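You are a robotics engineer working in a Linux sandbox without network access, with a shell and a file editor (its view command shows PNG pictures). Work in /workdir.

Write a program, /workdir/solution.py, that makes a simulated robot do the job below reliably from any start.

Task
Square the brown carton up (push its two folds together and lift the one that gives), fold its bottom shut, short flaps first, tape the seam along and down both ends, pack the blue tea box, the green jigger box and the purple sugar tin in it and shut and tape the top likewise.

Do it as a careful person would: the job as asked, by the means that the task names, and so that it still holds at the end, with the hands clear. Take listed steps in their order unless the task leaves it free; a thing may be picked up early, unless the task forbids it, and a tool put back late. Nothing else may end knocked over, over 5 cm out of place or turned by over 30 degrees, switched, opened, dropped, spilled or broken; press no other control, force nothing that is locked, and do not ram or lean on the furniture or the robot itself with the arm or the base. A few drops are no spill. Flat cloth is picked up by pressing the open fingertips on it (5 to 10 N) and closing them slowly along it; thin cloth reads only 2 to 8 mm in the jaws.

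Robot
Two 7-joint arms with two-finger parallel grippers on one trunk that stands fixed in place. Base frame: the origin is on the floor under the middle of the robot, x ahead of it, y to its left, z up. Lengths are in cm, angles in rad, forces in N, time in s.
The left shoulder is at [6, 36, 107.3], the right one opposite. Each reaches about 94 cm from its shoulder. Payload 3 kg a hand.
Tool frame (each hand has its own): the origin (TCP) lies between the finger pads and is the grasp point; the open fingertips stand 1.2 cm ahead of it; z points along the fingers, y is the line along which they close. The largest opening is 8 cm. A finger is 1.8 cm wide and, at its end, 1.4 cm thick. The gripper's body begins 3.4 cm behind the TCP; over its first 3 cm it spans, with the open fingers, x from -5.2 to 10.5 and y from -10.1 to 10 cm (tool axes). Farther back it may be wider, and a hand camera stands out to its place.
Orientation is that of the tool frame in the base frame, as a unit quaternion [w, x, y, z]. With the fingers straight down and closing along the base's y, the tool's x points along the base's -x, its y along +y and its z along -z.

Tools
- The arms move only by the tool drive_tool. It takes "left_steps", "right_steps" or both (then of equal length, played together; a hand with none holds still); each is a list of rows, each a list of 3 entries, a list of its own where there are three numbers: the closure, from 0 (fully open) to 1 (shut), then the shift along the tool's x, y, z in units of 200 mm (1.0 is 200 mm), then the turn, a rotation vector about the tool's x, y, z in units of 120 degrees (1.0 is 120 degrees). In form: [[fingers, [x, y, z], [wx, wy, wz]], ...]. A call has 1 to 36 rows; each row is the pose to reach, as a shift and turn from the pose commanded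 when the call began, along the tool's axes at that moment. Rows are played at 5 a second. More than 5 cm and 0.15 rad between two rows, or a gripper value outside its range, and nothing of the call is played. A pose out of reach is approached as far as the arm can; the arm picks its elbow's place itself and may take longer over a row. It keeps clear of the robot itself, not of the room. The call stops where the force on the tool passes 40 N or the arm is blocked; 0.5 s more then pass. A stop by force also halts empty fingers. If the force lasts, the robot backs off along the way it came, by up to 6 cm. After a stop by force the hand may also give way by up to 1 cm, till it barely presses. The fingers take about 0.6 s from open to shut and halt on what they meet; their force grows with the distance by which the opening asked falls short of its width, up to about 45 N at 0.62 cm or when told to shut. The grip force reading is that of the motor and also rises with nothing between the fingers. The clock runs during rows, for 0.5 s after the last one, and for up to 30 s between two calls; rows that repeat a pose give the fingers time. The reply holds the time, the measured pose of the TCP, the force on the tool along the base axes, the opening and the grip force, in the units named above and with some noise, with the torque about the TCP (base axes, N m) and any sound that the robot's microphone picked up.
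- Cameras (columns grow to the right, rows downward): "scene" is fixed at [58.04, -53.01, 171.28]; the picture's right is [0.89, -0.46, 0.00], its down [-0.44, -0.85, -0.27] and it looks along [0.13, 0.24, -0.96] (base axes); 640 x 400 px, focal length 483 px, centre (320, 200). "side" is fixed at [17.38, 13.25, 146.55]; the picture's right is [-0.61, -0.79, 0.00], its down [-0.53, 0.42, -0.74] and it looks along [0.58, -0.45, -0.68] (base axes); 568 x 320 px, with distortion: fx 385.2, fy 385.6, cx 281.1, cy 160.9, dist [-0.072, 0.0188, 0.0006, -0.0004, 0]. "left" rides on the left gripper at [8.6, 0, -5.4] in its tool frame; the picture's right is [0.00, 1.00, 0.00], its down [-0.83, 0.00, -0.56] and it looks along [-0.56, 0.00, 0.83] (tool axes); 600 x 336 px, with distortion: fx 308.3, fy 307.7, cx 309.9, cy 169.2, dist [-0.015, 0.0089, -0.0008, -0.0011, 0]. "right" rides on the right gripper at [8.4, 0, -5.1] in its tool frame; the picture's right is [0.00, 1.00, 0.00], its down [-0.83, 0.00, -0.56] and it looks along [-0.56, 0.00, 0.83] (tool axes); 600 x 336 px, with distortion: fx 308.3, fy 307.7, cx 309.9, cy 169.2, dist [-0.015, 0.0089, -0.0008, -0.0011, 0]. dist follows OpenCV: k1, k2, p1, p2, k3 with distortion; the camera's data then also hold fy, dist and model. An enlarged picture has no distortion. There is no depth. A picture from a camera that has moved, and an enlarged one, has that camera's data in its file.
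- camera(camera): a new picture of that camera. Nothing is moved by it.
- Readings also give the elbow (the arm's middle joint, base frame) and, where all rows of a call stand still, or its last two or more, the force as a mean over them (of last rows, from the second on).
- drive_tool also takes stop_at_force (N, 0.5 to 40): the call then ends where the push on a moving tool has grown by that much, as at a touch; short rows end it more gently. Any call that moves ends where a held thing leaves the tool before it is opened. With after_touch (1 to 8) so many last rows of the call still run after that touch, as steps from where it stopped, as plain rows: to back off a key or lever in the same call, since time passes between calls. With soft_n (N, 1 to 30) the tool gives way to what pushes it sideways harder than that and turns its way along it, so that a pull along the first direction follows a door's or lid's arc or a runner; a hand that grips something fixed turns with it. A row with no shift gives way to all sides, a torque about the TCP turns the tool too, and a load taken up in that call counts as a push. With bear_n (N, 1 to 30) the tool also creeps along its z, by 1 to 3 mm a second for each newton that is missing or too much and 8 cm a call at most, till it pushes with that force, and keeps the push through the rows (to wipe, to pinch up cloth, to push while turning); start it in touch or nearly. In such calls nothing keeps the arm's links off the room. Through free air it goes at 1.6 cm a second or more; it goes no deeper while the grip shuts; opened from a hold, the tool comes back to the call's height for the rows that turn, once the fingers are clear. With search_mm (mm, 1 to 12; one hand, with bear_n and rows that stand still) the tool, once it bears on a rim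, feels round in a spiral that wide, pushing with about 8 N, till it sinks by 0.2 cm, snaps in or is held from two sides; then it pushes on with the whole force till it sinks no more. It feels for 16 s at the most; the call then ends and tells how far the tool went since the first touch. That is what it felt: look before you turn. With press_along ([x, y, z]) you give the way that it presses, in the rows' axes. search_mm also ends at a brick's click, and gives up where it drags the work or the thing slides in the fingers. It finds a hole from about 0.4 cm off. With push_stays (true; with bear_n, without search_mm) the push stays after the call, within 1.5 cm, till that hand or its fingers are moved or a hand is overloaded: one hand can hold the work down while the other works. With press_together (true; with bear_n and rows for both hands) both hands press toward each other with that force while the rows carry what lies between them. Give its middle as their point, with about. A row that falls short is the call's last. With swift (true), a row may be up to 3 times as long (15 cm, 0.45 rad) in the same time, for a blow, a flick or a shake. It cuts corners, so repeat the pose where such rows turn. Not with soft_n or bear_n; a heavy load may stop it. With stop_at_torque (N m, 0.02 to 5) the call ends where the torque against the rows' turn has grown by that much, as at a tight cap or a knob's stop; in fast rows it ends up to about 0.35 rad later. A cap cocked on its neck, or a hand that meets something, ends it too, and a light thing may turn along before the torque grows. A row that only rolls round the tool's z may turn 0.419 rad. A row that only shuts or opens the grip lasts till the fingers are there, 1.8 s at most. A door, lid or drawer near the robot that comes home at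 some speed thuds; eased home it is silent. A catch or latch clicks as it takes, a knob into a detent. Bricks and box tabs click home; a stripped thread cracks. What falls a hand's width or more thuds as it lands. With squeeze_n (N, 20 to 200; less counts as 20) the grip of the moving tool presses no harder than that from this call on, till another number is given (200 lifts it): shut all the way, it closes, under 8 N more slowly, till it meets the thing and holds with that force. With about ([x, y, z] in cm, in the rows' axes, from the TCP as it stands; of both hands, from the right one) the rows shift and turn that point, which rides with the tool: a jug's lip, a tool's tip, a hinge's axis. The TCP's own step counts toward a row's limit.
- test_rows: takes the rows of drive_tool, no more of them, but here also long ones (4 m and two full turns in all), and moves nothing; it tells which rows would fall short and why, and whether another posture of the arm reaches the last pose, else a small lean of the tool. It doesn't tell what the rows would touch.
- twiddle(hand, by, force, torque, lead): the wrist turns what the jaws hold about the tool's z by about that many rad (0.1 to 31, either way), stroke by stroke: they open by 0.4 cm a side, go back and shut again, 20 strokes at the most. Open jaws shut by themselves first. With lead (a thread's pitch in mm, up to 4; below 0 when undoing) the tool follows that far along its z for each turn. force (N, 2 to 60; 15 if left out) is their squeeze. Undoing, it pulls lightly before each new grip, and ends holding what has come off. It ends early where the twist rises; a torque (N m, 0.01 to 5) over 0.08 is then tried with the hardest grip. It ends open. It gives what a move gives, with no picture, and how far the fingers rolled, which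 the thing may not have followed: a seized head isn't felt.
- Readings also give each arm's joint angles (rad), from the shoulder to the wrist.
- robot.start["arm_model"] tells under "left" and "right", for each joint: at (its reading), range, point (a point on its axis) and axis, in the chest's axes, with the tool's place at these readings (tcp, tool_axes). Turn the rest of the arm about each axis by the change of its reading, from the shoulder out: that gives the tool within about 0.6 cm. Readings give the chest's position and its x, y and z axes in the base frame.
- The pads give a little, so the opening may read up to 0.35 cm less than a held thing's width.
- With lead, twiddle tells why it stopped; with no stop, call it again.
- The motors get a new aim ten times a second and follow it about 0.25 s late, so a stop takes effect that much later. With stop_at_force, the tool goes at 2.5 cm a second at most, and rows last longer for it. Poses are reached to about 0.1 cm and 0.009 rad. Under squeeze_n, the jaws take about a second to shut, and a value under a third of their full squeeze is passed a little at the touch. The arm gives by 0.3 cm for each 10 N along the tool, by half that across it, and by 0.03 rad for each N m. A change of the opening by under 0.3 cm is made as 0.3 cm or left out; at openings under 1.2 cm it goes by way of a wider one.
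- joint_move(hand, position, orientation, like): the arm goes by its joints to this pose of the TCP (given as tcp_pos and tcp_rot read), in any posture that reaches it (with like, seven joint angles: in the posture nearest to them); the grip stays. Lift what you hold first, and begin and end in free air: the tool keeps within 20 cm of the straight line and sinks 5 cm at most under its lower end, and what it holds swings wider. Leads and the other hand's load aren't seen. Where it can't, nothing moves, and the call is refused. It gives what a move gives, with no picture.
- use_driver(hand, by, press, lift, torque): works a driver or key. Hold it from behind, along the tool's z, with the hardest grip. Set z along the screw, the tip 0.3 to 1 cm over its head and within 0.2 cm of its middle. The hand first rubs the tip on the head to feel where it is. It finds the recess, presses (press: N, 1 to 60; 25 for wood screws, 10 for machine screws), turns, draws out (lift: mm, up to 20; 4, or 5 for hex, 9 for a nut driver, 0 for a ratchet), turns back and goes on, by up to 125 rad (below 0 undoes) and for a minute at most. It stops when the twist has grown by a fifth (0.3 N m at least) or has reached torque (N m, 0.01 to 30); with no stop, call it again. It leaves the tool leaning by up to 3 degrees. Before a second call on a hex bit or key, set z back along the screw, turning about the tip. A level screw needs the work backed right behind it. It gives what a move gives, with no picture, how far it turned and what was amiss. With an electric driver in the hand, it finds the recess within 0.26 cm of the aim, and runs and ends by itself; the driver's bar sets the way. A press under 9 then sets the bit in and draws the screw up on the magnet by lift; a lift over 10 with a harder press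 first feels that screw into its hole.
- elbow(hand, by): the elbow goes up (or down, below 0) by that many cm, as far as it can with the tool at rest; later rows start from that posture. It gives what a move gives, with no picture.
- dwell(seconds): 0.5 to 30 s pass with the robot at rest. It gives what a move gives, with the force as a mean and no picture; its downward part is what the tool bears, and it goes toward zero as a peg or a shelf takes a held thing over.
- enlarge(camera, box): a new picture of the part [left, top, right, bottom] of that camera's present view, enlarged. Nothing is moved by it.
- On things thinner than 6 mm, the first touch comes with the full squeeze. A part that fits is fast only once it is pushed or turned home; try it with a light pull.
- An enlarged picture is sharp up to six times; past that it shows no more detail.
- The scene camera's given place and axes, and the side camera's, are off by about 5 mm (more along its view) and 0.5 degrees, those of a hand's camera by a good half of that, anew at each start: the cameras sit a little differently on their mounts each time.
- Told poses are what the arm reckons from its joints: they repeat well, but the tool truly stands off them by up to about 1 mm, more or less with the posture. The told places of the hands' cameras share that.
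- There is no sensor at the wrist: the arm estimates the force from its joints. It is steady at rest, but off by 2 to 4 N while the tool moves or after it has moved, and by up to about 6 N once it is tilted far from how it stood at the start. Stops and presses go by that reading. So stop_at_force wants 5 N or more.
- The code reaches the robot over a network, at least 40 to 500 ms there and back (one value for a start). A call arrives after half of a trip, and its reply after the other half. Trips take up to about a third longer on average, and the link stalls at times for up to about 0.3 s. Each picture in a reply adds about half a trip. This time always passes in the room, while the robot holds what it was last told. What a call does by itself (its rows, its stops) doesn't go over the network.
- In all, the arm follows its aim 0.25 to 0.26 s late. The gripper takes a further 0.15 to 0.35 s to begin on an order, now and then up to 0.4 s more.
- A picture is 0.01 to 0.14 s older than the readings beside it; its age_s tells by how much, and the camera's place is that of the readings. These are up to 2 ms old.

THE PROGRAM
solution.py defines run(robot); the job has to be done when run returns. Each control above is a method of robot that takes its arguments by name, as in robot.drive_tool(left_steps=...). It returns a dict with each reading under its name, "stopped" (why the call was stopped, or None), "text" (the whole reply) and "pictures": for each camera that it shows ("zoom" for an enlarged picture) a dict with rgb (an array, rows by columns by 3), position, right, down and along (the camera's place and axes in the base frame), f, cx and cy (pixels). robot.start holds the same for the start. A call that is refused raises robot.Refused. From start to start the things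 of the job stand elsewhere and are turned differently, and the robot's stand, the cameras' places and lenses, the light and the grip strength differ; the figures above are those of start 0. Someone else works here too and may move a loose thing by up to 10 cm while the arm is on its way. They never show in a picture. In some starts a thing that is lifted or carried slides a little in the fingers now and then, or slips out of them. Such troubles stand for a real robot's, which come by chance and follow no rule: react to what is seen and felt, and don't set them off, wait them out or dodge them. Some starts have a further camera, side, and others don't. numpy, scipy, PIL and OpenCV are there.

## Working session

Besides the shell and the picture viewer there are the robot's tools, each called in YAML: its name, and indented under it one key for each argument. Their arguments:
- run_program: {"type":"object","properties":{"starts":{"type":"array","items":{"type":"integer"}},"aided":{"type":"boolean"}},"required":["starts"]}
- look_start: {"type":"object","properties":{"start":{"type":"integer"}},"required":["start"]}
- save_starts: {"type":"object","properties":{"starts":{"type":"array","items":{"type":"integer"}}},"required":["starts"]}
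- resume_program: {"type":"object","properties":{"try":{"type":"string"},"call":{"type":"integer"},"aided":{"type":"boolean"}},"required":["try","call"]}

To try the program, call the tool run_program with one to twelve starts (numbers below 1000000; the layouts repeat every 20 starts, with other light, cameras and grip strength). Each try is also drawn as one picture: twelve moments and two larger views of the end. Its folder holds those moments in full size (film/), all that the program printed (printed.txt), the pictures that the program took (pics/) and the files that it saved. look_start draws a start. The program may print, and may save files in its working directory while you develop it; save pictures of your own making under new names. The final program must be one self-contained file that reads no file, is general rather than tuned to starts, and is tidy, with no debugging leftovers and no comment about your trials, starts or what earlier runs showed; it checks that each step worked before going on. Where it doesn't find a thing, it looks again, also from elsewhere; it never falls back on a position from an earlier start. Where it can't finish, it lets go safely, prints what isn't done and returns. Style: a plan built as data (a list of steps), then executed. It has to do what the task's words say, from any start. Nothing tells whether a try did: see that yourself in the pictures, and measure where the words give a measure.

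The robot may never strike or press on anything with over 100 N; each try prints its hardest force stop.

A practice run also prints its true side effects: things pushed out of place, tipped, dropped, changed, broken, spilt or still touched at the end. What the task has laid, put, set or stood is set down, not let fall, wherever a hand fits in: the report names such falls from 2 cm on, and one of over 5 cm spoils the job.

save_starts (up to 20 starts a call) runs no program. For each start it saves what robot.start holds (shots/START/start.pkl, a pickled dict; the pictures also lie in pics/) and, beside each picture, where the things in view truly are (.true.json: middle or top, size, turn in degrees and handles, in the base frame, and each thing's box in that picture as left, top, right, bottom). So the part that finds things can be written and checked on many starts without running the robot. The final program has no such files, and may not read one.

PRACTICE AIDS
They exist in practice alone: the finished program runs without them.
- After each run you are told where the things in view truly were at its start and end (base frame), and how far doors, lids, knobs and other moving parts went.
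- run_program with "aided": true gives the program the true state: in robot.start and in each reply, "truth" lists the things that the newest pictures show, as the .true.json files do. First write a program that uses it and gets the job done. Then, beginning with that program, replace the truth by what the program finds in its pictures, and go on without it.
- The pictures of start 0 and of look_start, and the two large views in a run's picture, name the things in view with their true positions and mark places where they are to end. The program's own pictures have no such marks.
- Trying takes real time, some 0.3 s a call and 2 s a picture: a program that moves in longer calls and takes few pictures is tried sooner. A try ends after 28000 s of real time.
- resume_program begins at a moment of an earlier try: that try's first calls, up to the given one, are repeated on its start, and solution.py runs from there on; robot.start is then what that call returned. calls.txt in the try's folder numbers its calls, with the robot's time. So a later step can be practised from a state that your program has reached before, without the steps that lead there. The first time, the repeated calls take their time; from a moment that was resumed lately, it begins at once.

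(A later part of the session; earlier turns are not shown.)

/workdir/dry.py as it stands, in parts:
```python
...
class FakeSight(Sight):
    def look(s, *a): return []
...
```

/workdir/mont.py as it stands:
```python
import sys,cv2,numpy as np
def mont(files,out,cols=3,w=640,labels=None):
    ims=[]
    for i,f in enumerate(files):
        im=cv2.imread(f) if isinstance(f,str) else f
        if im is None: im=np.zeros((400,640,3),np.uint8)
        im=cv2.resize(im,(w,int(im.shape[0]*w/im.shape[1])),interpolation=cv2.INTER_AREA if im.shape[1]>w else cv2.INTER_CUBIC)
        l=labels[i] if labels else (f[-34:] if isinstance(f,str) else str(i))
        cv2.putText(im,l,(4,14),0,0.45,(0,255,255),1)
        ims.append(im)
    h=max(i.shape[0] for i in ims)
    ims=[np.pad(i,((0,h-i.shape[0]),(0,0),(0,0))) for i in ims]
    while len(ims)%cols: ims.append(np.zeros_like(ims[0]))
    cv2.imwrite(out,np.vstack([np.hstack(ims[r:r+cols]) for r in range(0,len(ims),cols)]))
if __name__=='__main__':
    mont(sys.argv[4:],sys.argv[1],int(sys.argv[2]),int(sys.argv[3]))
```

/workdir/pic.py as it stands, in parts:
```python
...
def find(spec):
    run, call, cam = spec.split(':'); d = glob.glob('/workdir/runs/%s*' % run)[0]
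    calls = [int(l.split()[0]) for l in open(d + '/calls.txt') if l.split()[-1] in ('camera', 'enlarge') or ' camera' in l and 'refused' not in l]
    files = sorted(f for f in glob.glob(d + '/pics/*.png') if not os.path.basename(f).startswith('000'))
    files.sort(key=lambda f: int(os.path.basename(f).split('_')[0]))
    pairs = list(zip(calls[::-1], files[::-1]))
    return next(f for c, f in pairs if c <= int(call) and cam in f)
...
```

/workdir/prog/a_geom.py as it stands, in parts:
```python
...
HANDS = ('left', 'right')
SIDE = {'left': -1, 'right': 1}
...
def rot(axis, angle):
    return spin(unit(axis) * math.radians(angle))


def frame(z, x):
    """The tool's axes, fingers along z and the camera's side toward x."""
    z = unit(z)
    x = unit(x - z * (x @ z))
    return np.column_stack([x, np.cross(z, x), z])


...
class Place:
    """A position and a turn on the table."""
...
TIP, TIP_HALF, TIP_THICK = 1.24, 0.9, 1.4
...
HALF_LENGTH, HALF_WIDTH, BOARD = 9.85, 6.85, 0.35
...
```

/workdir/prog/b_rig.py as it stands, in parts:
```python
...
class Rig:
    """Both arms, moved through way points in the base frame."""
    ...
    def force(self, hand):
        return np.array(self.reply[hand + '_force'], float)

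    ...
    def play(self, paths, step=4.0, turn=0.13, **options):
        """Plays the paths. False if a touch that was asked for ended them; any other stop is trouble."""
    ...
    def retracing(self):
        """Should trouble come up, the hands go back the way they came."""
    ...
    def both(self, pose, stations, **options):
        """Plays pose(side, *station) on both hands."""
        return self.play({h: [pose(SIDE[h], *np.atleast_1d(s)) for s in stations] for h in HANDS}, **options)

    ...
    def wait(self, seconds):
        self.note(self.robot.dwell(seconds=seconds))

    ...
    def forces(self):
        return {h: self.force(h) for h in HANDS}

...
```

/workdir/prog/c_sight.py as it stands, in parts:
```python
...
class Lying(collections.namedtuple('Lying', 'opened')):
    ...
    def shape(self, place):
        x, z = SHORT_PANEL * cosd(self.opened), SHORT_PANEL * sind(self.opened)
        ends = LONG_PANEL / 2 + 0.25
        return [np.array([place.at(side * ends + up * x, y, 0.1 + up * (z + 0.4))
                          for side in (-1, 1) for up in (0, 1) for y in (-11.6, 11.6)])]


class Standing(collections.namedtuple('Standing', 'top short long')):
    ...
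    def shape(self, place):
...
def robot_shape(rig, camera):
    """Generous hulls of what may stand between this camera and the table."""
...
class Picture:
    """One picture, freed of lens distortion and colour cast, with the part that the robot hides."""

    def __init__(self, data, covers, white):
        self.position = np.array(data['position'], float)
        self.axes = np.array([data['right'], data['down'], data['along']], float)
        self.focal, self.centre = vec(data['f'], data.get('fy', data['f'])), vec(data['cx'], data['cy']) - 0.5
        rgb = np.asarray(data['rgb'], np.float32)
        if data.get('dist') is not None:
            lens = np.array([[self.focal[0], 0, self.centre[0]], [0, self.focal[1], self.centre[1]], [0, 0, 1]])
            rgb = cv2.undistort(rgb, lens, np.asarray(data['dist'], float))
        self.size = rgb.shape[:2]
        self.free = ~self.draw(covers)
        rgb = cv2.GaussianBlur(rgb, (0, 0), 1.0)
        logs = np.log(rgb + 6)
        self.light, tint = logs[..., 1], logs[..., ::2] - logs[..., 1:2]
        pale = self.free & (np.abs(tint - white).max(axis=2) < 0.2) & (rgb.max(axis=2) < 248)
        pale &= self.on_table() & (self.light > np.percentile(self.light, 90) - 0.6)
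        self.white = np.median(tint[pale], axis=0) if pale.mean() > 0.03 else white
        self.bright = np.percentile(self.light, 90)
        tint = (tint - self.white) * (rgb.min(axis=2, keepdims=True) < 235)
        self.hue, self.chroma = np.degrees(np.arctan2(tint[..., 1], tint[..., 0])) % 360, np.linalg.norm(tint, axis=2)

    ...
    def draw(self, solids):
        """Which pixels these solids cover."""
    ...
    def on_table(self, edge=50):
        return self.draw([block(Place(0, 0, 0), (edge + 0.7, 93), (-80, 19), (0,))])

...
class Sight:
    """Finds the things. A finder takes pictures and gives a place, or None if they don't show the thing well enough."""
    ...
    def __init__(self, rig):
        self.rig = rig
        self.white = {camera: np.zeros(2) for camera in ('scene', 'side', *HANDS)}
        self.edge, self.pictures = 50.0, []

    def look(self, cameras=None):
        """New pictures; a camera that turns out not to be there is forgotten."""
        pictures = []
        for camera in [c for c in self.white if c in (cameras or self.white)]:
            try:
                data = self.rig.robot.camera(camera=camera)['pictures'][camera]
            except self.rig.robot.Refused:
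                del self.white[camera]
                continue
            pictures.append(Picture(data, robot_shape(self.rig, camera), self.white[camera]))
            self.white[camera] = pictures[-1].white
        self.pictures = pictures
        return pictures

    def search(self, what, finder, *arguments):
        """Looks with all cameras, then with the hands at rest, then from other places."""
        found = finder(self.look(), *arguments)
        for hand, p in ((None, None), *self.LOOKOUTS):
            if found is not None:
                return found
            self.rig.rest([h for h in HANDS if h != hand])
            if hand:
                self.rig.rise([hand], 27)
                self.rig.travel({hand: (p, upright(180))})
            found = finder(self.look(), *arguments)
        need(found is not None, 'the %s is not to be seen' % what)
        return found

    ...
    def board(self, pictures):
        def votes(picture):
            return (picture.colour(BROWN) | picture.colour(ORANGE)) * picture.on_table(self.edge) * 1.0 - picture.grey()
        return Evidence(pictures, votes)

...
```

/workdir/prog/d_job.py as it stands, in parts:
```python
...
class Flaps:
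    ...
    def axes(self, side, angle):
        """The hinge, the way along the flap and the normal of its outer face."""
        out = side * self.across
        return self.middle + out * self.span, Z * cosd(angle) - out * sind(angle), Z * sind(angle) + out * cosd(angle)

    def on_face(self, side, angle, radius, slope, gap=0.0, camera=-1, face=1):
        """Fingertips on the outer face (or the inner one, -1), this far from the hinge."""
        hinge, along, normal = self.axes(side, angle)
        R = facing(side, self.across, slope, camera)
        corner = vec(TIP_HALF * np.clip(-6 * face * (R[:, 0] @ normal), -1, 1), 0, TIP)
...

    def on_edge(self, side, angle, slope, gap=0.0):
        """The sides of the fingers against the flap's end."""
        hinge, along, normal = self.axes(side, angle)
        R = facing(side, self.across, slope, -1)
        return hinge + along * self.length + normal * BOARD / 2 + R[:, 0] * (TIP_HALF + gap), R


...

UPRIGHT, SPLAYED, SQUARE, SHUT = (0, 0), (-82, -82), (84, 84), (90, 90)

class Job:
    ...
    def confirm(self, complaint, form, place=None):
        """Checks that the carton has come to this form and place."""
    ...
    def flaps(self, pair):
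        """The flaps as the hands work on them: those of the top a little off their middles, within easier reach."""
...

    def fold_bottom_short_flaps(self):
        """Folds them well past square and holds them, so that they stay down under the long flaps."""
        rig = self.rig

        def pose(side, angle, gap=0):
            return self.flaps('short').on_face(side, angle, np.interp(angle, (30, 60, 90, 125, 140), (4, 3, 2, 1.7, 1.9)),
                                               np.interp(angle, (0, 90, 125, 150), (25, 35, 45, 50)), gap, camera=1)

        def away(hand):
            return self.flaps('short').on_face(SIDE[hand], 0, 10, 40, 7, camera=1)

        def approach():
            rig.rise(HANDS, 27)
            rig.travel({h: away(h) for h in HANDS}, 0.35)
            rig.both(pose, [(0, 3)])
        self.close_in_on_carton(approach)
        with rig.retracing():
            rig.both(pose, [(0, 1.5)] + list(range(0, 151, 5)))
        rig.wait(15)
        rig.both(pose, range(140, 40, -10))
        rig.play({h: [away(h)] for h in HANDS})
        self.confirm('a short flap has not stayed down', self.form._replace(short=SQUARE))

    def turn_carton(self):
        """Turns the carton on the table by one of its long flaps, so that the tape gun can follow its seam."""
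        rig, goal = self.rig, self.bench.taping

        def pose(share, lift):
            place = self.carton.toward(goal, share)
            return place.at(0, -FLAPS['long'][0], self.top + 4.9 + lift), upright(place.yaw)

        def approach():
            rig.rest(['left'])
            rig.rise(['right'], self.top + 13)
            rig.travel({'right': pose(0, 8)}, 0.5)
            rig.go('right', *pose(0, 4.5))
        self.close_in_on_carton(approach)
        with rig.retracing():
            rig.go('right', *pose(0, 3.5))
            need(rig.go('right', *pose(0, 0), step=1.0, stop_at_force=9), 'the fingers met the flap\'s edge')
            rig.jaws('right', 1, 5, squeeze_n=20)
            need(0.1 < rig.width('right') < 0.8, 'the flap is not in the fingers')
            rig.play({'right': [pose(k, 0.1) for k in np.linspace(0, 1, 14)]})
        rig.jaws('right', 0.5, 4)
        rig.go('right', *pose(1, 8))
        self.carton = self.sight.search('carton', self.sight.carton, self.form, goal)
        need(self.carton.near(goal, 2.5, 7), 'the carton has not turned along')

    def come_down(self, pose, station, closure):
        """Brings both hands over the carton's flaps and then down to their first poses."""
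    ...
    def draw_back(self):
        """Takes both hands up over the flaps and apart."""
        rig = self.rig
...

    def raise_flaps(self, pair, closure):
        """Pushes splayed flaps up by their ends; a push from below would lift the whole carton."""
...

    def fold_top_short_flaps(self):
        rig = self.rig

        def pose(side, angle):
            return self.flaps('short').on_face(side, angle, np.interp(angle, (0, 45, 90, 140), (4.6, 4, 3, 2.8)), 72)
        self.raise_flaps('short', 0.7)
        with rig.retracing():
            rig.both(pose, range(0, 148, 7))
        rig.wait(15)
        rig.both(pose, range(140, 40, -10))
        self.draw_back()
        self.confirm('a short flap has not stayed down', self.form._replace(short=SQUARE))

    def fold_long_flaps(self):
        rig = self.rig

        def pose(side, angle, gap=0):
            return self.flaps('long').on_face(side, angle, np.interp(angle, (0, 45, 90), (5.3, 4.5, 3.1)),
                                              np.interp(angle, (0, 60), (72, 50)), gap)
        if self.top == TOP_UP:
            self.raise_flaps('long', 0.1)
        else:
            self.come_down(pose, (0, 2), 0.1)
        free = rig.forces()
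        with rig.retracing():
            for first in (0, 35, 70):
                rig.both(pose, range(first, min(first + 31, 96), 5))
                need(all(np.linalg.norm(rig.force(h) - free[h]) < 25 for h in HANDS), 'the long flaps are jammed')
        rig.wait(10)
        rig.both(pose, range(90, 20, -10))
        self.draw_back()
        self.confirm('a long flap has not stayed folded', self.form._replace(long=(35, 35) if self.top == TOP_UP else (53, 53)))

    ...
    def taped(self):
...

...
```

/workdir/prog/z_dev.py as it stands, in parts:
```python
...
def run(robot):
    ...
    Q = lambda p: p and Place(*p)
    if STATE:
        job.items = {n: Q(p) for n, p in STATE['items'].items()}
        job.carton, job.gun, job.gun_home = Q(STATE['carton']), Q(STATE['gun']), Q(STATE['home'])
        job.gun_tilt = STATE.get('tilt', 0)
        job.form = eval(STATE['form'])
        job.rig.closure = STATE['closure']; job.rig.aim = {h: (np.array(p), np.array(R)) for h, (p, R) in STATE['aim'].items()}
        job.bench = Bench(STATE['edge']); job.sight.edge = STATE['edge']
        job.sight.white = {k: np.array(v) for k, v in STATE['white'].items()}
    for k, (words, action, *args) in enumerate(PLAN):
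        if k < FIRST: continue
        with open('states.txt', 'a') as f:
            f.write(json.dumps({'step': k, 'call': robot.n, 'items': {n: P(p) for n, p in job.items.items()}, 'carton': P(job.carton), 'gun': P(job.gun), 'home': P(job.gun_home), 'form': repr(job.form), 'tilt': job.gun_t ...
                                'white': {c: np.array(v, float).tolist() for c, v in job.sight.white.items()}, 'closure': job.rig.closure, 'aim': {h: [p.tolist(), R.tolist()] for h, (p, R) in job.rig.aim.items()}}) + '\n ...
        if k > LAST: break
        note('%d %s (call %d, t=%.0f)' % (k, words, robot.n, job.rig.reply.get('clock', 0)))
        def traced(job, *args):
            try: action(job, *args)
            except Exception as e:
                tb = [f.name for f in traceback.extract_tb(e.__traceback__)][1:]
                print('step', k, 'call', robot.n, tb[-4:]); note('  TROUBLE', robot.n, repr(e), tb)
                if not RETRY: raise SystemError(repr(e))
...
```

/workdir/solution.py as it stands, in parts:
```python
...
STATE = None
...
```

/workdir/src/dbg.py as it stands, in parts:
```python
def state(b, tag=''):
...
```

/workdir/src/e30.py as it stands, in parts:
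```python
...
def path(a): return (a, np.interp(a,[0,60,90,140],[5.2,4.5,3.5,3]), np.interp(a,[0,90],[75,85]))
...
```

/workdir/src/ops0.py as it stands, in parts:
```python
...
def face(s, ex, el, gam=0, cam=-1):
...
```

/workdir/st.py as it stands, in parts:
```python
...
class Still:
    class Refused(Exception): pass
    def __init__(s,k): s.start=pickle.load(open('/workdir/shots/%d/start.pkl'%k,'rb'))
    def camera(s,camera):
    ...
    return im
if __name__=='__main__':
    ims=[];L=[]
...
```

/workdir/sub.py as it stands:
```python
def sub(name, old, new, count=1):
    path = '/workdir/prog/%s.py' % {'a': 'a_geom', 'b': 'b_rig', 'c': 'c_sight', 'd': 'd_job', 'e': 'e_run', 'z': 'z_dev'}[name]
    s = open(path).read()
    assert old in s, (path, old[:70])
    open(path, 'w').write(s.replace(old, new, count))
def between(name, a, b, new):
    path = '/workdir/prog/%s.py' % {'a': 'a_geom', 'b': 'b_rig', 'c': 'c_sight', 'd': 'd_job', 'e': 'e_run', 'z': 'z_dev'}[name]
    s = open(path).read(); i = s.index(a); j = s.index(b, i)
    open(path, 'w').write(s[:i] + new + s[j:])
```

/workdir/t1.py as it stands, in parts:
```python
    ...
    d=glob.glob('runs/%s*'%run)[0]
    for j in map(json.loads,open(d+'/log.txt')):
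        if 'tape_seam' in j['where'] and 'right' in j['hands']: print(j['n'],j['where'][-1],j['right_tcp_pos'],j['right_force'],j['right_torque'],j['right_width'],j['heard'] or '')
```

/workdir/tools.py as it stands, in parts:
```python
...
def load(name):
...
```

```bash
cd /workdir
python3 - <<'E'
from sub import *
between('c', "        pale = self.free & (np.abs(tint - white)", "        self.hue, self.chroma", '''        self.bright, self.white = np.percentile(self.light, 90), white
        if white is None:
            pale = self.free & self.on_table() & (self.light > self.bright - 0.6)
            pale &= (np.abs(tint).max(axis=2) < 0.22) & (rgb.max(axis=2) < 248)
            self.white = np.median(tint[pale], axis=0) if pale.mean() > 0.03 else None
        tint = (tint - (0 if self.white is None else self.white)) * (rgb.min(axis=2, keepdims=True) < 235)
''')
sub('c', "self.white = {camera: np.zeros(2) for camera in ('scene', 'side', *HANDS)}", "self.white = dict.fromkeys(('scene', 'side', *HANDS))")
sub('c', '''"""One picture, freed of lens distortion and colour cast, with the part that the robot hides."""''', '''"""One picture, freed of lens distortion and colour cast, with the part that the robot hides.
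    A camera's white is taken from its first view of the table."""''')
between('c', "    def look(self, cameras=None):", "    def search", '''    def look(self):
        """New pictures; a camera that turns out not to be there is forgotten."""
        self.pictures = []
        for camera in list(self.white):
            try:
                data = self.rig.robot.camera(camera=camera)['pictures'][camera]
            except self.rig.robot.Refused:
                del self.white[camera]
                continue
            self.pictures.append(Picture(data, robot_shape(self.rig, camera), self.white[camera]))
            self.white[camera] = self.pictures[-1].white
        return self.pictures

''')
sub('z', "{k: np.array(v) for k, v in STATE['white'].items()}", "{k: v and np.array(v) for k, v in STATE['white'].items()}")
sub('z', "{c: np.array(v, float).tolist() for c, v in job.sight.white.items()}", "{c: v if v is None else np.array(v, float).tolist() for c, v in job.sight.white.items()}")
sub('d', '''    def on_edge(self''', '''    def under_finger(self, side, angle, radius, gap=0.0):
        """One fingertip of an open hand on the outer face. The hand is in line with the seam and leans outward,
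        so that it fits between the other two flaps."""
        hinge, along, normal = self.axes(side, angle)
        aside = np.cross(Z, self.across)
        lean = rot(aside, side * 20)
        corner = -side * self.across * (4 + TIP_THICK * np.interp(angle, (60, 80), (1, 0))) - Z * TIP
        return hinge + along * radius + normal * (BOARD / 2 + gap) - lean @ corner, lean @ frame(-Z, -aside)

    def on_edge(self''')
between('d', "    def fold_bottom_short_flaps(self):", "    def turn_carton", '''    def fold_short_flaps(self, pose):
        """Folds them far past square and holds them there, or the long flaps would jam on their edges."""
        rig, angles = self.rig, dict.fromkeys(HANDS, 145)
        free = rig.forces()
        with rig.retracing():
            rig.both(pose, range(0, 146, 5))
            for _ in range(4):
                angles = {h: a + 3.5 * (np.linalg.norm(rig.force(h) - free[h]) < 12) for h, a in angles.items()}
                rig.play({h: [pose(SIDE[h], a)] for h, a in angles.items()})
        rig.wait(15)
        rig.both(pose, range(145, 50, -10))
        self.draw_back()
        self.confirm('a short flap has not stayed down', self.form._replace(short=SQUARE))

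    def fold_bottom_short_flaps(self):
        def pose(side, angle, gap=0):
            radius = np.interp(angle, (0, 45, 90, 120, 159), (4.5, 3.8, 2.5, 2.7, 4.1))
            return self.flaps('short').under_finger(side, angle, radius, gap)
        self.come_down(pose, (0, 2), 0)
        self.fold_short_flaps(pose)

''')
between('d', "    def fold_top_short_flaps(self):", "    def fold_long_flaps", '''    def fold_top_short_flaps(self):
        def pose(side, angle):
            return self.flaps('short').on_face(side, angle, np.interp(angle, (0, 45, 90, 130, 159), (4.6, 4, 3, 2.8, 3.2)), 72)
        self.raise_flaps('short', 0.7)
        self.fold_short_flaps(pose)

''')
sub('d', "(0, 0), (-82, -82), (84, 84), (90, 90)", "(0, 0), (-82, -82), (88, 88), (90, 90)")
E
python3 dry.py 7 11 15 2 2>&1 | cut -c1-250
python3 - <<'E'
from st import *
for k in range(40):
    r=Still(k); rig=Rig(r); S=Sight(rig); P=S.look()
    if k%4==0 or any(w is None for c,w in S.white.items() if c=='scene'): print(k,{c:(None if w is None else np.round(w,2).tolist()) for c,w in S.white.items()})
E
```

```text
START 7
  calls 261 rows 2304
START 11
  calls 280 rows 2480
START 15
  calls 307 rows 2832
START 2
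  calls 282 rows 2526
0 {'scene': [0.05999999865889549, -0.07999999821186066], 'side': [0.05000000074505806, -0.09000000357627869], 'left': [0.019999999552965164, -0.05000000074505806], 'right': [0.05000000074505806, -0.07000000029802322]}
4 {'scene': [0.019999999552965164, -0.019999999552965164], 'side': None, 'left': [0.03999999910593033, -0.029999999329447746], 'right': [0.029999999329447746, -0.05000000074505806]}
8 {'scene': [0.029999999329447746, -0.07000000029802322], 'side': [0.0, -0.03999999910593033], 'left': [0.019999999552965164, -0.03999999910593033], 'right': [-0.0, -0.03999999910593033]}
12 {'scene': [-0.019999999552965164, 0.019999999552965164], 'side': [0.05000000074505806, -0.03999999910593033], 'left': [0.029999999329447746, -0.029999999329447746], 'right': [0.05999999865889549, -0.05999999865889549]}
16 {'scene': [-0.0, -0.029999999329447746], 'side': [-0.009999999776482582, -0.009999999776482582], 'left': [0.019999999552965164, -0.029999999329447746], 'right': [0.019999999552965164, -0.03999999910593033]}
20 {'scene': [0.10000000149011612, -0.10999999940395355], 'side': [0.05999999865889549, -0.09000000357627869], 'left': [0.05999999865889549, -0.10999999940395355], 'right': [0.05000000074505806, -0.07000000029802322]}
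24 {'scene': [0.05999999865889549, -0.07000000029802322], 'side': [0.03999999910593033, -0.03999999910593033], 'left': [0.10999999940395355, -0.07999999821186066], 'right': [0.05999999865889549, -0.05999999865889549]}
28 {'scene': [-0.009999999776482582, 0.009999999776482582], 'side': [0.019999999552965164, -0.019999999552965164], 'left': [0.009999999776482582, 0.0], 'right': [0.029999999329447746, -0.019999999552965164]}
32 {'scene': [-0.029999999329447746, -0.029999999329447746], 'side': [0.0, -0.029999999329447746], 'left': [0.03999999910593033, -0.09000000357627869], 'right': [0.07000000029802322, -0.09000000357627869]}
36 {'scene': [0.07999999821186066, -0.07999999821186066], 'side': [0.03999999910593033, -0.07000000029802322], 'left': [0.07999999821186066, -0.09000000357627869], 'right': [0.07999999821186066, -0.10000000149011612]}
```

```bash
cd /workdir; ./build inspect
```

```text
(no output)
```

run_program:
  starts: [11,15]
  aided: true

```text
start 11: the program ran to its end; ended at 590 s after 336 calls; force stops 0; side effects: none; picture: runs/064_start11/film.png
truly, at the start (base frame, cm): brown carton middle [68.4, -25.7, 74.2], turned 47.0 degrees; blue tea box middle [66.3, -1.5, 76.1], turned 49.0 degrees; brown carton inside top [71.7, -28.7, 80.8], turned 47.0 degrees; green jigger box middle [72.6, 16.7, 76.1], turned -67.0 degrees; purple sugar tin middle [83.6, 6.4, 76.0], turned -66.0 degrees; brown carton left wall middle [66.4, -27.9, 74.8], turned to 2.0 degrees (shut 90.0, open 0.0); brown carton left bottom flap middle [72.3, -33.3, 74.8], turned to 0.0 degrees (shut 90.0, open 0.0); brown carton left top flap middle [60.5, -22.5, 74.8], turned to 0.0 degrees (shut 90.0, open 0.0); brown carton front bottom flap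 middle [74.6, -31.4, 74.2], turned to 0.0 degrees (shut 90.0, open 0.0); brown carton front top flap middle [62.2, -20.0, 74.2], turned to 0.0 degrees (shut 90.0, open 0.0); teal tape gun middle [75.0, -60.1, 76.9], turned 10.0 degrees; brown carton back top flap middle [71.0, -10.5, 75.0], turned to 0.0 degrees (shut 90.0, open 0.0); brown carton right top flap middle [73.3, -8.5, 74.4], turned to -0.0 degrees (shut 90.0, open 0.0); brown carton back wall middle [77.2, -16.1, 75.0], turned to 178.0 degrees (shut 90.0, open 0.0); brown carton back bottom flap middle [83.4, -21.8, 75.0], turned to 0.0 degrees (shut 90.0, open 0.0)
truly, at the end (base frame, cm): brown carton middle [64.8, -14.7, 85.6], turned -20.0 degrees; blue tea box middle [79.9, 24.6, 76.1], turned 90.0 degrees; brown carton inside top [67.1, -8.5, 90.1], turned -20.0 degrees; green jigger box middle [60.0, 24.7, 76.1], turned -90.0 degrees; purple sugar tin middle [70.0, 24.8, 76.0], turned 25.0 degrees; brown carton left wall middle [58.3, -5.2, 85.6], turned to 87.0 degrees (shut 90.0, open 0.0); brown carton left bottom flap middle [61.4, -6.5, 90.0], turned to 95.1 degrees (shut 90.0, open 0.0); brown carton front bottom flap middle [65.9, -11.6, 90.7], turned to 90.5 degrees (shut 90.0, open 0.0); brown carton back bottom flap middle [68.9, -5.6, 90.7], turned to 90.5 degrees (shut 90.0, open 0.0)
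truly, parts that move: brown carton left wall turns from 90 (shut) to 0 (open) degrees: 2 at the start, 2 to 135 on the way, 87 at the end; brown carton left bottom flap turns from 90 (shut) to 0 (open) degrees: 0 at the start, 0 to 157 on the way, 95.1 at the end; brown carton left top flap turns from 90 (shut) to 0 (open) degrees: 0 at the start, 0 to 0.5 on the way, 0.4 at the end; brown carton front bottom flap turns from 90 (shut) to 0 (open) degrees: 0 at the start, -0.1 to 90.5 on the way, 90.5 at the end; brown carton front top flap turns from 90 (shut) to 0 (open) degrees: 0 at the start, 0 to 1.5 on the way, 1 at the end; brown carton back top flap turns from 90 (shut) to 0 (open) degrees: 0 at the start, -0.2 to 0.9 on the way, 0.9 at the end; brown carton right top flap turns from 90 (shut) to 0 (open) degrees: -0 at the start, -0.1 to -0 on the way, -0 at the end; brown carton back wall turns from 90 (shut) to 0 (open) degrees: 178 at the start, 45 to 178 on the way, 93 at the end
step 10 call 307 ['approach', 'both', 'play', 'need']
turn the carton over: an arm fell short of its aim
step 10 call 313 ['approach', 'both', 'play', 'need']
turn the carton over: an arm fell short of its aim
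step 10 call 320 ['approach', 'both', 'play', 'need']
turn the carton over: an arm fell short of its aim
GAVE UP at 10
carton 67.81 -7.99 -28.6

start 15: the program ran to its end; ended at 722 s after 339 calls; force stops 0; side effects: none; picture: runs/064_start15/film.png
truly, at the start (base frame, cm): brown carton middle [73.8, -23.4, 74.2], turned -97.0 degrees; blue tea box middle [77.0, -6.0, 76.1], turned -69.0 degrees; brown carton inside top [69.3, -22.8, 80.8], turned -97.0 degrees; green jigger box middle [88.0, -5.9, 76.1], turned 106.0 degrees; purple sugar tin middle [81.1, 13.5, 76.0], turned -109.0 degrees; brown carton back bottom flap middle [63.8, -35.2, 75.0], turned to 0.0 degrees (shut 90.0, open 0.0); brown carton front bottom flap middle [65.4, -22.3, 74.2], turned to 0.0 degrees (shut 90.0, open 0.0); brown carton left bottom flap middle [66.2, -19.4, 74.8], turned to 0.0 degrees (shut 90.0, open 0.0); brown carton back wall middle [72.1, -36.2, 75.0], turned to 178.0 degrees (shut 90.0, open 0.0); brown carton right wall middle [71.7, -39.3, 74.4], turned to 2.0 degrees (shut 90.0, open 0.0); brown carton left wall middle [74.1, -20.4, 74.8], turned to 2.0 degrees (shut 90.0, open 0.0); brown carton back top flap middle [80.4, -37.3, 75.0], turned to 0.0 degrees (shut 90.0, open 0.0); brown carton front top flap middle [82.1, -24.4, 74.2], turned to 0.0 degrees (shut 90.0, open 0.0); brown carton left top flap middle [82.1, -21.4, 74.8], turned to 0.0 degrees (shut 90.0, open 0.0)
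truly, at the end (base frame, cm): brown carton middle [64.6, -15.1, 85.6], turned -19.0 degrees; blue tea box middle [75.2, 25.4, 76.1], turned -90.0 degrees; brown carton inside top [66.8, -8.8, 90.1], turned -19.0 degrees; green jigger box middle [84.6, 25.4, 76.1], turned 90.0 degrees; purple sugar tin middle [66.0, 24.9, 76.0], turned -19.0 degrees; brown carton left wall middle [58.0, -5.6, 85.6], turned to 87.0 degrees (shut 90.0, open 0.0); brown carton left bottom flap middle [61.1, -6.9, 90.0], turned to 95.7 degrees (shut 90.0, open 0.0); brown carton front bottom flap middle [65.7, -11.9, 90.7], turned to 90.5 degrees (shut 90.0, open 0.0)
truly, parts that move: brown carton back bottom flap turns from 90 (shut) to 0 (open) degrees: 0 at the start, 0 to 90.5 on the way, 90.5 at the end; brown carton front bottom flap turns from 90 (shut) to 0 (open) degrees: 0 at the start, -0.1 to 90.5 on the way, 90.5 at the end; brown carton left bottom flap turns from 90 (shut) to 0 (open) degrees: 0 at the start, 0 to 157.9 on the way, 95.7 at the end; brown carton back wall turns from 90 (shut) to 0 (open) degrees: 178 at the start, 45 to 178 on the way, 93 at the end; brown carton right wall turns from 90 (shut) to 0 (open) degrees: 2 at the start, 2 to 135 on the way, 87 at the end; brown carton left wall turns from 90 (shut) to 0 (open) degrees: 2 at the start, 2 to 135 on the way, 87 at the end; brown carton back top flap turns from 90 (shut) to 0 (open) degrees: 0 at the start, 0 to 1.6 on the way, 0.9 at the end; brown carton front top flap turns from 90 (shut) to 0 (open) degrees: 0 at the start, -0.3 to 1.2 on the way, 0.6 at the end
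step 10 call 324 ['approach', 'travel', 'route', 'need']
turn the carton over: the left arm does not reach there
step 10 call 327 ['approach', 'travel', 'route', 'need']
turn the carton over: the left arm does not reach there
step 10 call 327 ['approach', 'travel', 'route', 'need']
turn the carton over: the left arm does not reach there
GAVE UP at 10
carton 67.37 -8.34 -40.2
```

```bash
cd /workdir
for s in 11 15; do echo == $s; sed -n '/^4 fold/,$p' runs/064_start$s/sight.txt | cut -c1-215; done
```

```text
== 11
4 fold the bottom's short flaps (call 161, t=236)
  #168 carton  (66.48, -8.97, -84.2 deg) [0.95 0.67] err -0.1 -0.1 -0 reck -0.1 -0.1 -1 bbf=1 btf=0 bw=91 fbf=0 ftf=0 lbf=0 ltf=0 lw=89 rbf=-0 rtf=-0 rw=89 0.2s
  #182 carton  (66.45, -8.91, -83.4 deg) [0.95 0.76] err +0.0 +0.1 +1 reck +0.0 +0.0 -0 bbf=1 btf=0 bw=91 fbf=0 ftf=1 lbf=95 ltf=0 lw=89 rbf=96 rtf=-0 rw=89 0.2s
  #182 prefers   [0.89 5550.74]    0.0s
  #182 prefers   [0.94 1658.44]    0.0s
5 turn the bottom's seam ahead (call 182, t=279)
  #191 carton  (66.37, -8.66, -84.0 deg) [0.98 0.68] err -0.1 +0.3 +0 reck +0.0 +0.1 +1 bbf=1 btf=0 bw=91 fbf=0 ftf=1 lbf=95 ltf=0 lw=89 rbf=96 rtf=-0 rw=89 0.1s
  #201 carton  (66.50, -9.00, -20.5 deg) [0.97 0.77] err -0.3 +0.1 -0 reck -0.3 +0.1 +0 bbf=1 btf=0 bw=93 fbf=-0 ftf=1 lbf=95 ltf=0 lw=87 rbf=96 rtf=-0 rw=87 0.1s
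6 fold the bottom's long flaps (call 201, t=304)
  #207 carton  (67.32, -8.74, -20.8 deg) [0.93 0.61] err +0.5 +0.4 -1 reck -0.3 +0.1 -0 bbf=1 btf=0 bw=93 fbf=-0 ftf=1 lbf=95 ltf=0 lw=87 rbf=96 rtf=-0 rw=87 0.2s
  #219 carton  (67.68, -7.88, -28.2 deg) [0.97 0.89] err +0.6 +0.6 -7 reck +0.2 -0.3 +0 bbf=51 btf=0 bw=93 fbf=52 ftf=1 lbf=95 ltf=0 lw=87 rbf=96 rtf=-0 rw=87 0.4s
  #219 prefers   [0.97 11110.41]    0.0s
  #219 prefers   [0.69 5857.06]    0.0s
7 tape the bottom (call 219, t=336)
  #225 gun  (75.27, -60.04, 10.5 deg) [0.57 1.09 0.75 1.16]    0.5s
  #231 gun  (74.98, -59.93, 9.8 deg) [0.88 1.10 0.86 1.17] err -0.0 +0.2 -0 reck +0.3 +0.1 +0  1.1s
  #240 carton  (67.31, -8.33, -20.2 deg) [0.97 0.87] err +0.2 +0.1 +1 reck +0.6 +0.6 -7 bbf=51 btf=0 bw=93 fbf=52 ftf=1 lbf=95 ltf=0 lw=87 rbf=96 rtf=-0 rw=87 0.4s
  #245 carton  (67.43, -8.38, -20.2 deg) [0.97 0.87] err +0.3 +0.1 +1 reck +0.2 +0.1 +1 bbf=51 btf=0 bw=93 fbf=52 ftf=1 lbf=95 ltf=0 lw=87 rbf=96 rtf=-0 rw=87 0.1s
  #280 carton  (67.54, -8.43, -21.1 deg) [0.94 0.97] err +0.5 +0.0 -1 reck +0.3 +0.1 -0 bbf=90 fbf=90 lbf=95 lw=87 0.1s
  #284 taped   [0.00 1.00]    0.0s
8 put the tape gun back (call 284, t=460)
  #288 gun  (76.16, -59.80, 9.5 deg) [0.96 0.96 0.93 0.97]    0.5s
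9 bring the carton within easy reach (call 288, t=460)
10 turn the carton over (call 288, t=460)
  #295 carton  (67.96, -8.01, 0.4 deg) [0.85 0.99] err +0.9 +0.4 +20 reck +0.5 +0.0 -1 bbf=90 btf=1 bw=93 fbf=90 ftf=1 lbf=95 ltf=0 lw=87 rbf=96 rtf=-0 rw=87 0.6s
  #303 carton  (67.81, -7.99, -28.6 deg) [0.94 0.97] err +0.7 +0.4 -9 reck +0.9 +0.4 +20 bbf=90 btf=1 bw=93 fbf=90 ftf=1 lbf=95 ltf=0 lw=87 rbf=96 rtf=-0 rw=87 0.6s
  TROUBLE 307 Trouble('an arm fell short of its aim') ['turn_over', 'carry', 'close_in_on_carton', 'close_in', 'to', 'approach', 'both', 'play', 'need']
  TROUBLE 313 Trouble('an arm fell short of its aim') ['turn_over', 'carry', 'close_in_on_carton', 'close_in', 'to', 'approach', 'both', 'play', 'need']
  TROUBLE 320 Trouble('an arm fell short of its aim') ['turn_over', 'carry', 'close_in_on_carton', 'close_in', 'to', 'approach', 'both', 'play', 'need']
== 15
4 fold the bottom's short flaps (call 155, t=320)
  #161 carton  (71.50, -5.81, -85.1 deg) [0.94 0.57] err -0.0 +0.1 -1 reck -0.0 +0.1 -1 bbf=0 btf=-0 bw=91 fbf=0 ftf=0 lbf=2 ltf=0 lw=89 rbf=1 rtf=-0 rw=89 0.1s
  #175 carton  (71.24, -5.77, -83.5 deg) [0.95 0.69] err -0.3 +0.0 +0 reck -0.0 -0.0 -1 bbf=0 btf=0 bw=91 fbf=0 ftf=0 lbf=96 ltf=0 lw=89 rbf=97 rtf=-0 rw=89 0.2s
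  #175 prefers   [0.89 4644.93]    0.0s
  #175 prefers   [0.92 1184.93]    0.0s
5 turn the bottom's seam ahead (call 175, t=370)
  #184 carton  (71.47, -5.65, -83.4 deg) [0.97 0.68] err -0.1 +0.2 +1 reck -0.3 +0.0 +0 bbf=0 btf=0 bw=91 fbf=0 ftf=0 lbf=96 ltf=0 lw=89 rbf=97 rtf=-0 rw=89 0.2s
  #194 carton  (71.44, -5.98, -20.0 deg) [0.98 0.66] err +0.1 +0.2 +0 reck +0.1 +0.1 +0 bbf=0 btf=0 bw=93 fbf=-0 ftf=0 lbf=96 ltf=0 lw=87 rbf=97 rtf=-0 rw=87 0.1s
6 fold the bottom's long flaps (call 194, t=404)
  #200 carton  (71.25, -5.98, -20.2 deg) [0.96 0.52] err -0.1 +0.2 -0 reck +0.1 +0.2 +0 bbf=0 btf=0 bw=93 fbf=-0 ftf=0 lbf=96 ltf=0 lw=87 rbf=97 rtf=-0 rw=87 0.3s
  #212 carton  (71.23, -6.03, -21.2 deg) [0.96 0.82] err -0.1 -0.1 -1 reck -0.0 -0.0 -0 bbf=52 btf=1 bw=93 fbf=53 ftf=1 lbf=96 ltf=0 lw=87 rbf=97 rtf=-0 rw=87 0.1s
  #212 prefers   [0.98 8872.34]    0.0s
  #212 prefers   [0.79 4557.72]    0.0s
7 tape the bottom (call 212, t=441)
  #218 gun  (84.82, -59.95, 10.5 deg) [0.40 1.09 0.74 1.00] err -0.2 +0.2 +0   0.4s
  #224 gun  (85.01, -59.98, 10.2 deg) [0.87 1.09 0.91 0.98] err +0.0 +0.1 +0 reck -0.2 +0.2 +0  0.8s
  #233 carton  (72.20, -6.73, -20.0 deg) [0.93 0.69] err +0.9 -0.8 +0 reck -0.1 -0.1 -1 bbf=52 btf=1 bw=93 fbf=53 ftf=1 lbf=96 ltf=0 lw=87 rbf=97 rtf=-0 rw=87 0.2s
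  #238 carton  (72.20, -6.73, -20.0 deg) [0.93 0.66] err +0.9 -0.8 +0 reck +0.9 -0.8 +0 bbf=52 bw=93 fbf=53 ftf=1 lbf=96 ltf=0 lw=87 rbf=97 rtf=-0 rw=87 0.1s
  #271 carton  (71.99, -6.54, -21.0 deg) [0.93 0.92] err +0.6 -0.6 -1 reck +0.8 -0.8 +0 lbf=96 lw=87 0.1s
  #275 taped   [0.00 1.00]    0.0s
8 put the tape gun back (call 275, t=588)
  #279 gun  (85.31, -59.88, 10.5 deg) [0.80 0.89 0.90 0.92]    0.4s
9 bring the carton within easy reach (call 279, t=588)
  #286 carton  (71.94, -6.49, -20.9 deg) [0.92 0.92] err +0.6 -0.6 -1 reck +0.6 -0.6 -1 bbf=90 btf=1 bw=93 fbf=90 ftf=1 lbf=96 ltf=0 lw=87 rbf=97 rtf=-0 rw=87 0.1s
  #296 carton  (67.29, -8.66, -21.2 deg) [0.92 0.63] err +0.5 +0.1 -2 reck +0.7 -0.2 -1 bbf=90 btf=1 bw=93 fbf=90 ftf=1 lbf=96 ltf=0 lw=87 rbf=97 rtf=-0 rw=87 0.2s
10 turn the carton over (call 296, t=629)
  #304 carton  None [0.76 0.63] true (66.77, -8.79, -19.0 deg) reck +0.5 +0.1 -2 bbf=90 btf=1 bw=93 fbf=90 ftf=1 lbf=96 ltf=0 lw=87 rbf=97 rtf=-0 rw=87 0.5s
  #308 carton  None [0.76 0.63] true (66.77, -8.79, -19.0 deg) reck +0.5 +0.1 -2 bbf=90 btf=1 bw=93 fbf=90 ftf=1 lbf=96 ltf=0 lw=87 rbf=97 rtf=-0 rw=87 0.5s
  #315 carton  (65.97, -8.62, -20.2 deg) [0.95 0.68] err -0.8 +0.2 -1 reck +0.5 +0.1 -2 fbf=90 lbf=96 lw=87 0.2s
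  #323 carton  (67.37, -8.34, -40.2 deg) [0.83 0.68] err +0.6 +0.5 -21 reck -0.8 +0.2 -1 bbf=90 btf=1 bw=93 fbf=90 ftf=1 lbf=96 ltf=0 lw=87 rbf=97 rtf=-0 rw=87 0.6s
  TROUBLE 324 Trouble('the left arm does not reach there') ['turn_over', 'carry', 'close_in_on_carton', 'close_in', 'to', 'approach', 'travel', 'route', 'need']
  TROUBLE 327 Trouble('the left arm does not reach there') ['turn_over', 'carry', 'close_in_on_carton', 'close_in', 'to', 'approach', 'travel', 'route', 'need']
  TROUBLE 327 Trouble('the left arm does not reach there') ['turn_over', 'carry', 'close_in_on_carton', 'close_in', 'to', 'approach', 'travel', 'route', 'need']
```

```bash
cd /workdir; cat > rp.py <<'E'
"""replay a look: rp.py RUN CALL  (form, place from sight.txt/states.txt)"""
import sys, glob, json, os, re, pickle, copy
from st import *
def pictures_of(d):
    calls = [int(l.split()[0]) for l in open(d + '/calls.txt') if l.split()[-1] in ('camera', 'enlarge') or ' camera' in l and 'refused' not in l]
    files = sorted((f for f in glob.glob(d + '/pics/*.png') if not os.path.basename(f).startswith('000')), key=lambda f: int(os.path.basename(f).split('_')[0]))
    return dict(zip(calls[::-1], files[::-1]))
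class Replay:
    class Refused(Exception): pass
    def __init__(s, run, call):
        s.d = d = glob.glob('/workdir/runs/%s*' % run)[0]; k = int(d.split('start')[-1])
        s.start = dict(pickle.load(open('/workdir/shots/%d/start.pkl' % (k % 20), 'rb')))
        for j in map(json.loads, open(d + '/log.txt')):
            if j['n'] <= call: s.start.update({a: b for a, b in j.items() if a.startswith(HANDS)})
        P = pictures_of(d); s.pics = {}
        for c in range(call, call - 4, -1):
            if c in P:
                cam = P[c].split('_')[-1][:-4]
                if cam in s.pics: break
                s.pics[cam] = dict(json.load(open(P[c][:-4] + '.json')), rgb=cv2.imread(P[c])[..., ::-1].copy())
                if cam == 'scene': break
        S = [json.loads(l) for l in open(d + '/states.txt')]
        s.state = [j for j in S if j['call'] < call][-1]
        s.white = {c: v and np.array(v) for c, v in S[-1]['white'].items()}
    def camera(s, camera):
        if camera not in s.pics: raise s.Refused()
        return dict(s.start, pictures={camera: s.pics[camera]})
def replay(run, call):
    r = Replay(run, call); S = Sight(Rig(r)); S.white = dict(r.white); S.edge = r.state['edge']; S.look(); return r, S
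def outline(im, P, solids, col):
    for s in solids:
        m = P.draw([s]).astype(np.uint8); cv2.drawContours(im, cv2.findContours(m, cv2.RETR_LIST, cv2.CHAIN_APPROX_NONE)[0], -1, col, 1)
def show(r, S, shapes, votes=None):
    ims = []; E = votes or S.board(S.pictures)
    for cam, P, v in zip([c for c in S.white], S.pictures, E.votes):
        im = r.pics[cam]['rgb'][..., ::-1].astype(np.float32) * .75
        im[..., 1] += 90 * np.maximum(v, 0); im[..., 2] += 90 * np.maximum(-v, 0); im[..., 0] += 70 * ~P.free
        im = np.ascontiguousarray(np.clip(im, 0, 255).astype(np.uint8))
        for sh, col in zip(shapes, ((0, 255, 255), (255, 0, 255))): outline(im, P, sh, col)
        ims.append(im)
    return ims
def truth_at(d, call):
    for l in open(d + '/sight.txt'):
        if l.startswith('  #%d carton' % call):
            p = [float(v) for v in re.search(r'\(([-\d.]+), ([-\d.]+), ([-\d.]+) deg', l).groups()]
            e = re.search(r'err (\S+) (\S+) (\S+)', l); k = re.search(r'reck (\S+) (\S+) (\S+)', l)
            t = np.array(p) - ([float(v) for v in e.groups()] if e else 0)
            return Place(*t), Place(*(t + ([float(v) for v in k.groups()] if k else 0))), Place(*p)
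if __name__ == '__main__':
    ims = []
    for a in sys.argv[1:]:
        run, call, *form = a.split(':'); r, S = replay(run, int(call)); form = eval(form[0] if form else r.state['form'])
        t, near, got = truth_at(r.d, int(call)); E = S.board(S.pictures)
        print(a, t, got, [int(v[P.draw(form.shape(t))].sum()) for P, v in zip(E.pictures, E.votes)], [int(v[P.draw(form.shape(got))].sum()) for P, v in zip(E.pictures, E.votes)])
        ims += show(r, S, [form.shape(t), form.shape(got)])
    mont(ims, 'v/m.png', 4, 480, [''] * len(ims))
E
python3 rp.py 064_start11:295 064_start11:303 064_start15:323 "064_start11:219:Standing(BOTTOM_UP,SQUARE,(53,53))" 064_start15:233
```

```text
064_start11:295 (67.06, -8.41, -19.6 deg) (67.96, -8.01, 0.4 deg) [9285, 2318, 4044, 984] [8073, 2217, 8859, 7253]
064_start11:303 (67.11, -8.39, -19.6 deg) (67.81, -7.99, -28.6 deg) [9391, 2849, 754, 553] [9656, 2859, 8220, 6258]
064_start15:323 (66.77, -8.84, -19.2 deg) (67.37, -8.34, -40.2 deg) [3358, 1185, 3279, 431] [2327, 997, 7344, 6330]
064_start11:219:Standing(BOTTOM_UP,SQUARE,(53,53)) (67.08, -8.48, -21.2 deg) (67.68, -7.88, -28.2 deg) [8506, 1514, 43315, 35127] [8764, 1320, 45558, 36195]
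064_start15:233 (71.30, -5.93, -20.0 deg) (72.20, -6.73, -20.0 deg) [3403, -18, 38826, 1698] [3020, -9, 41799, 1705]
```

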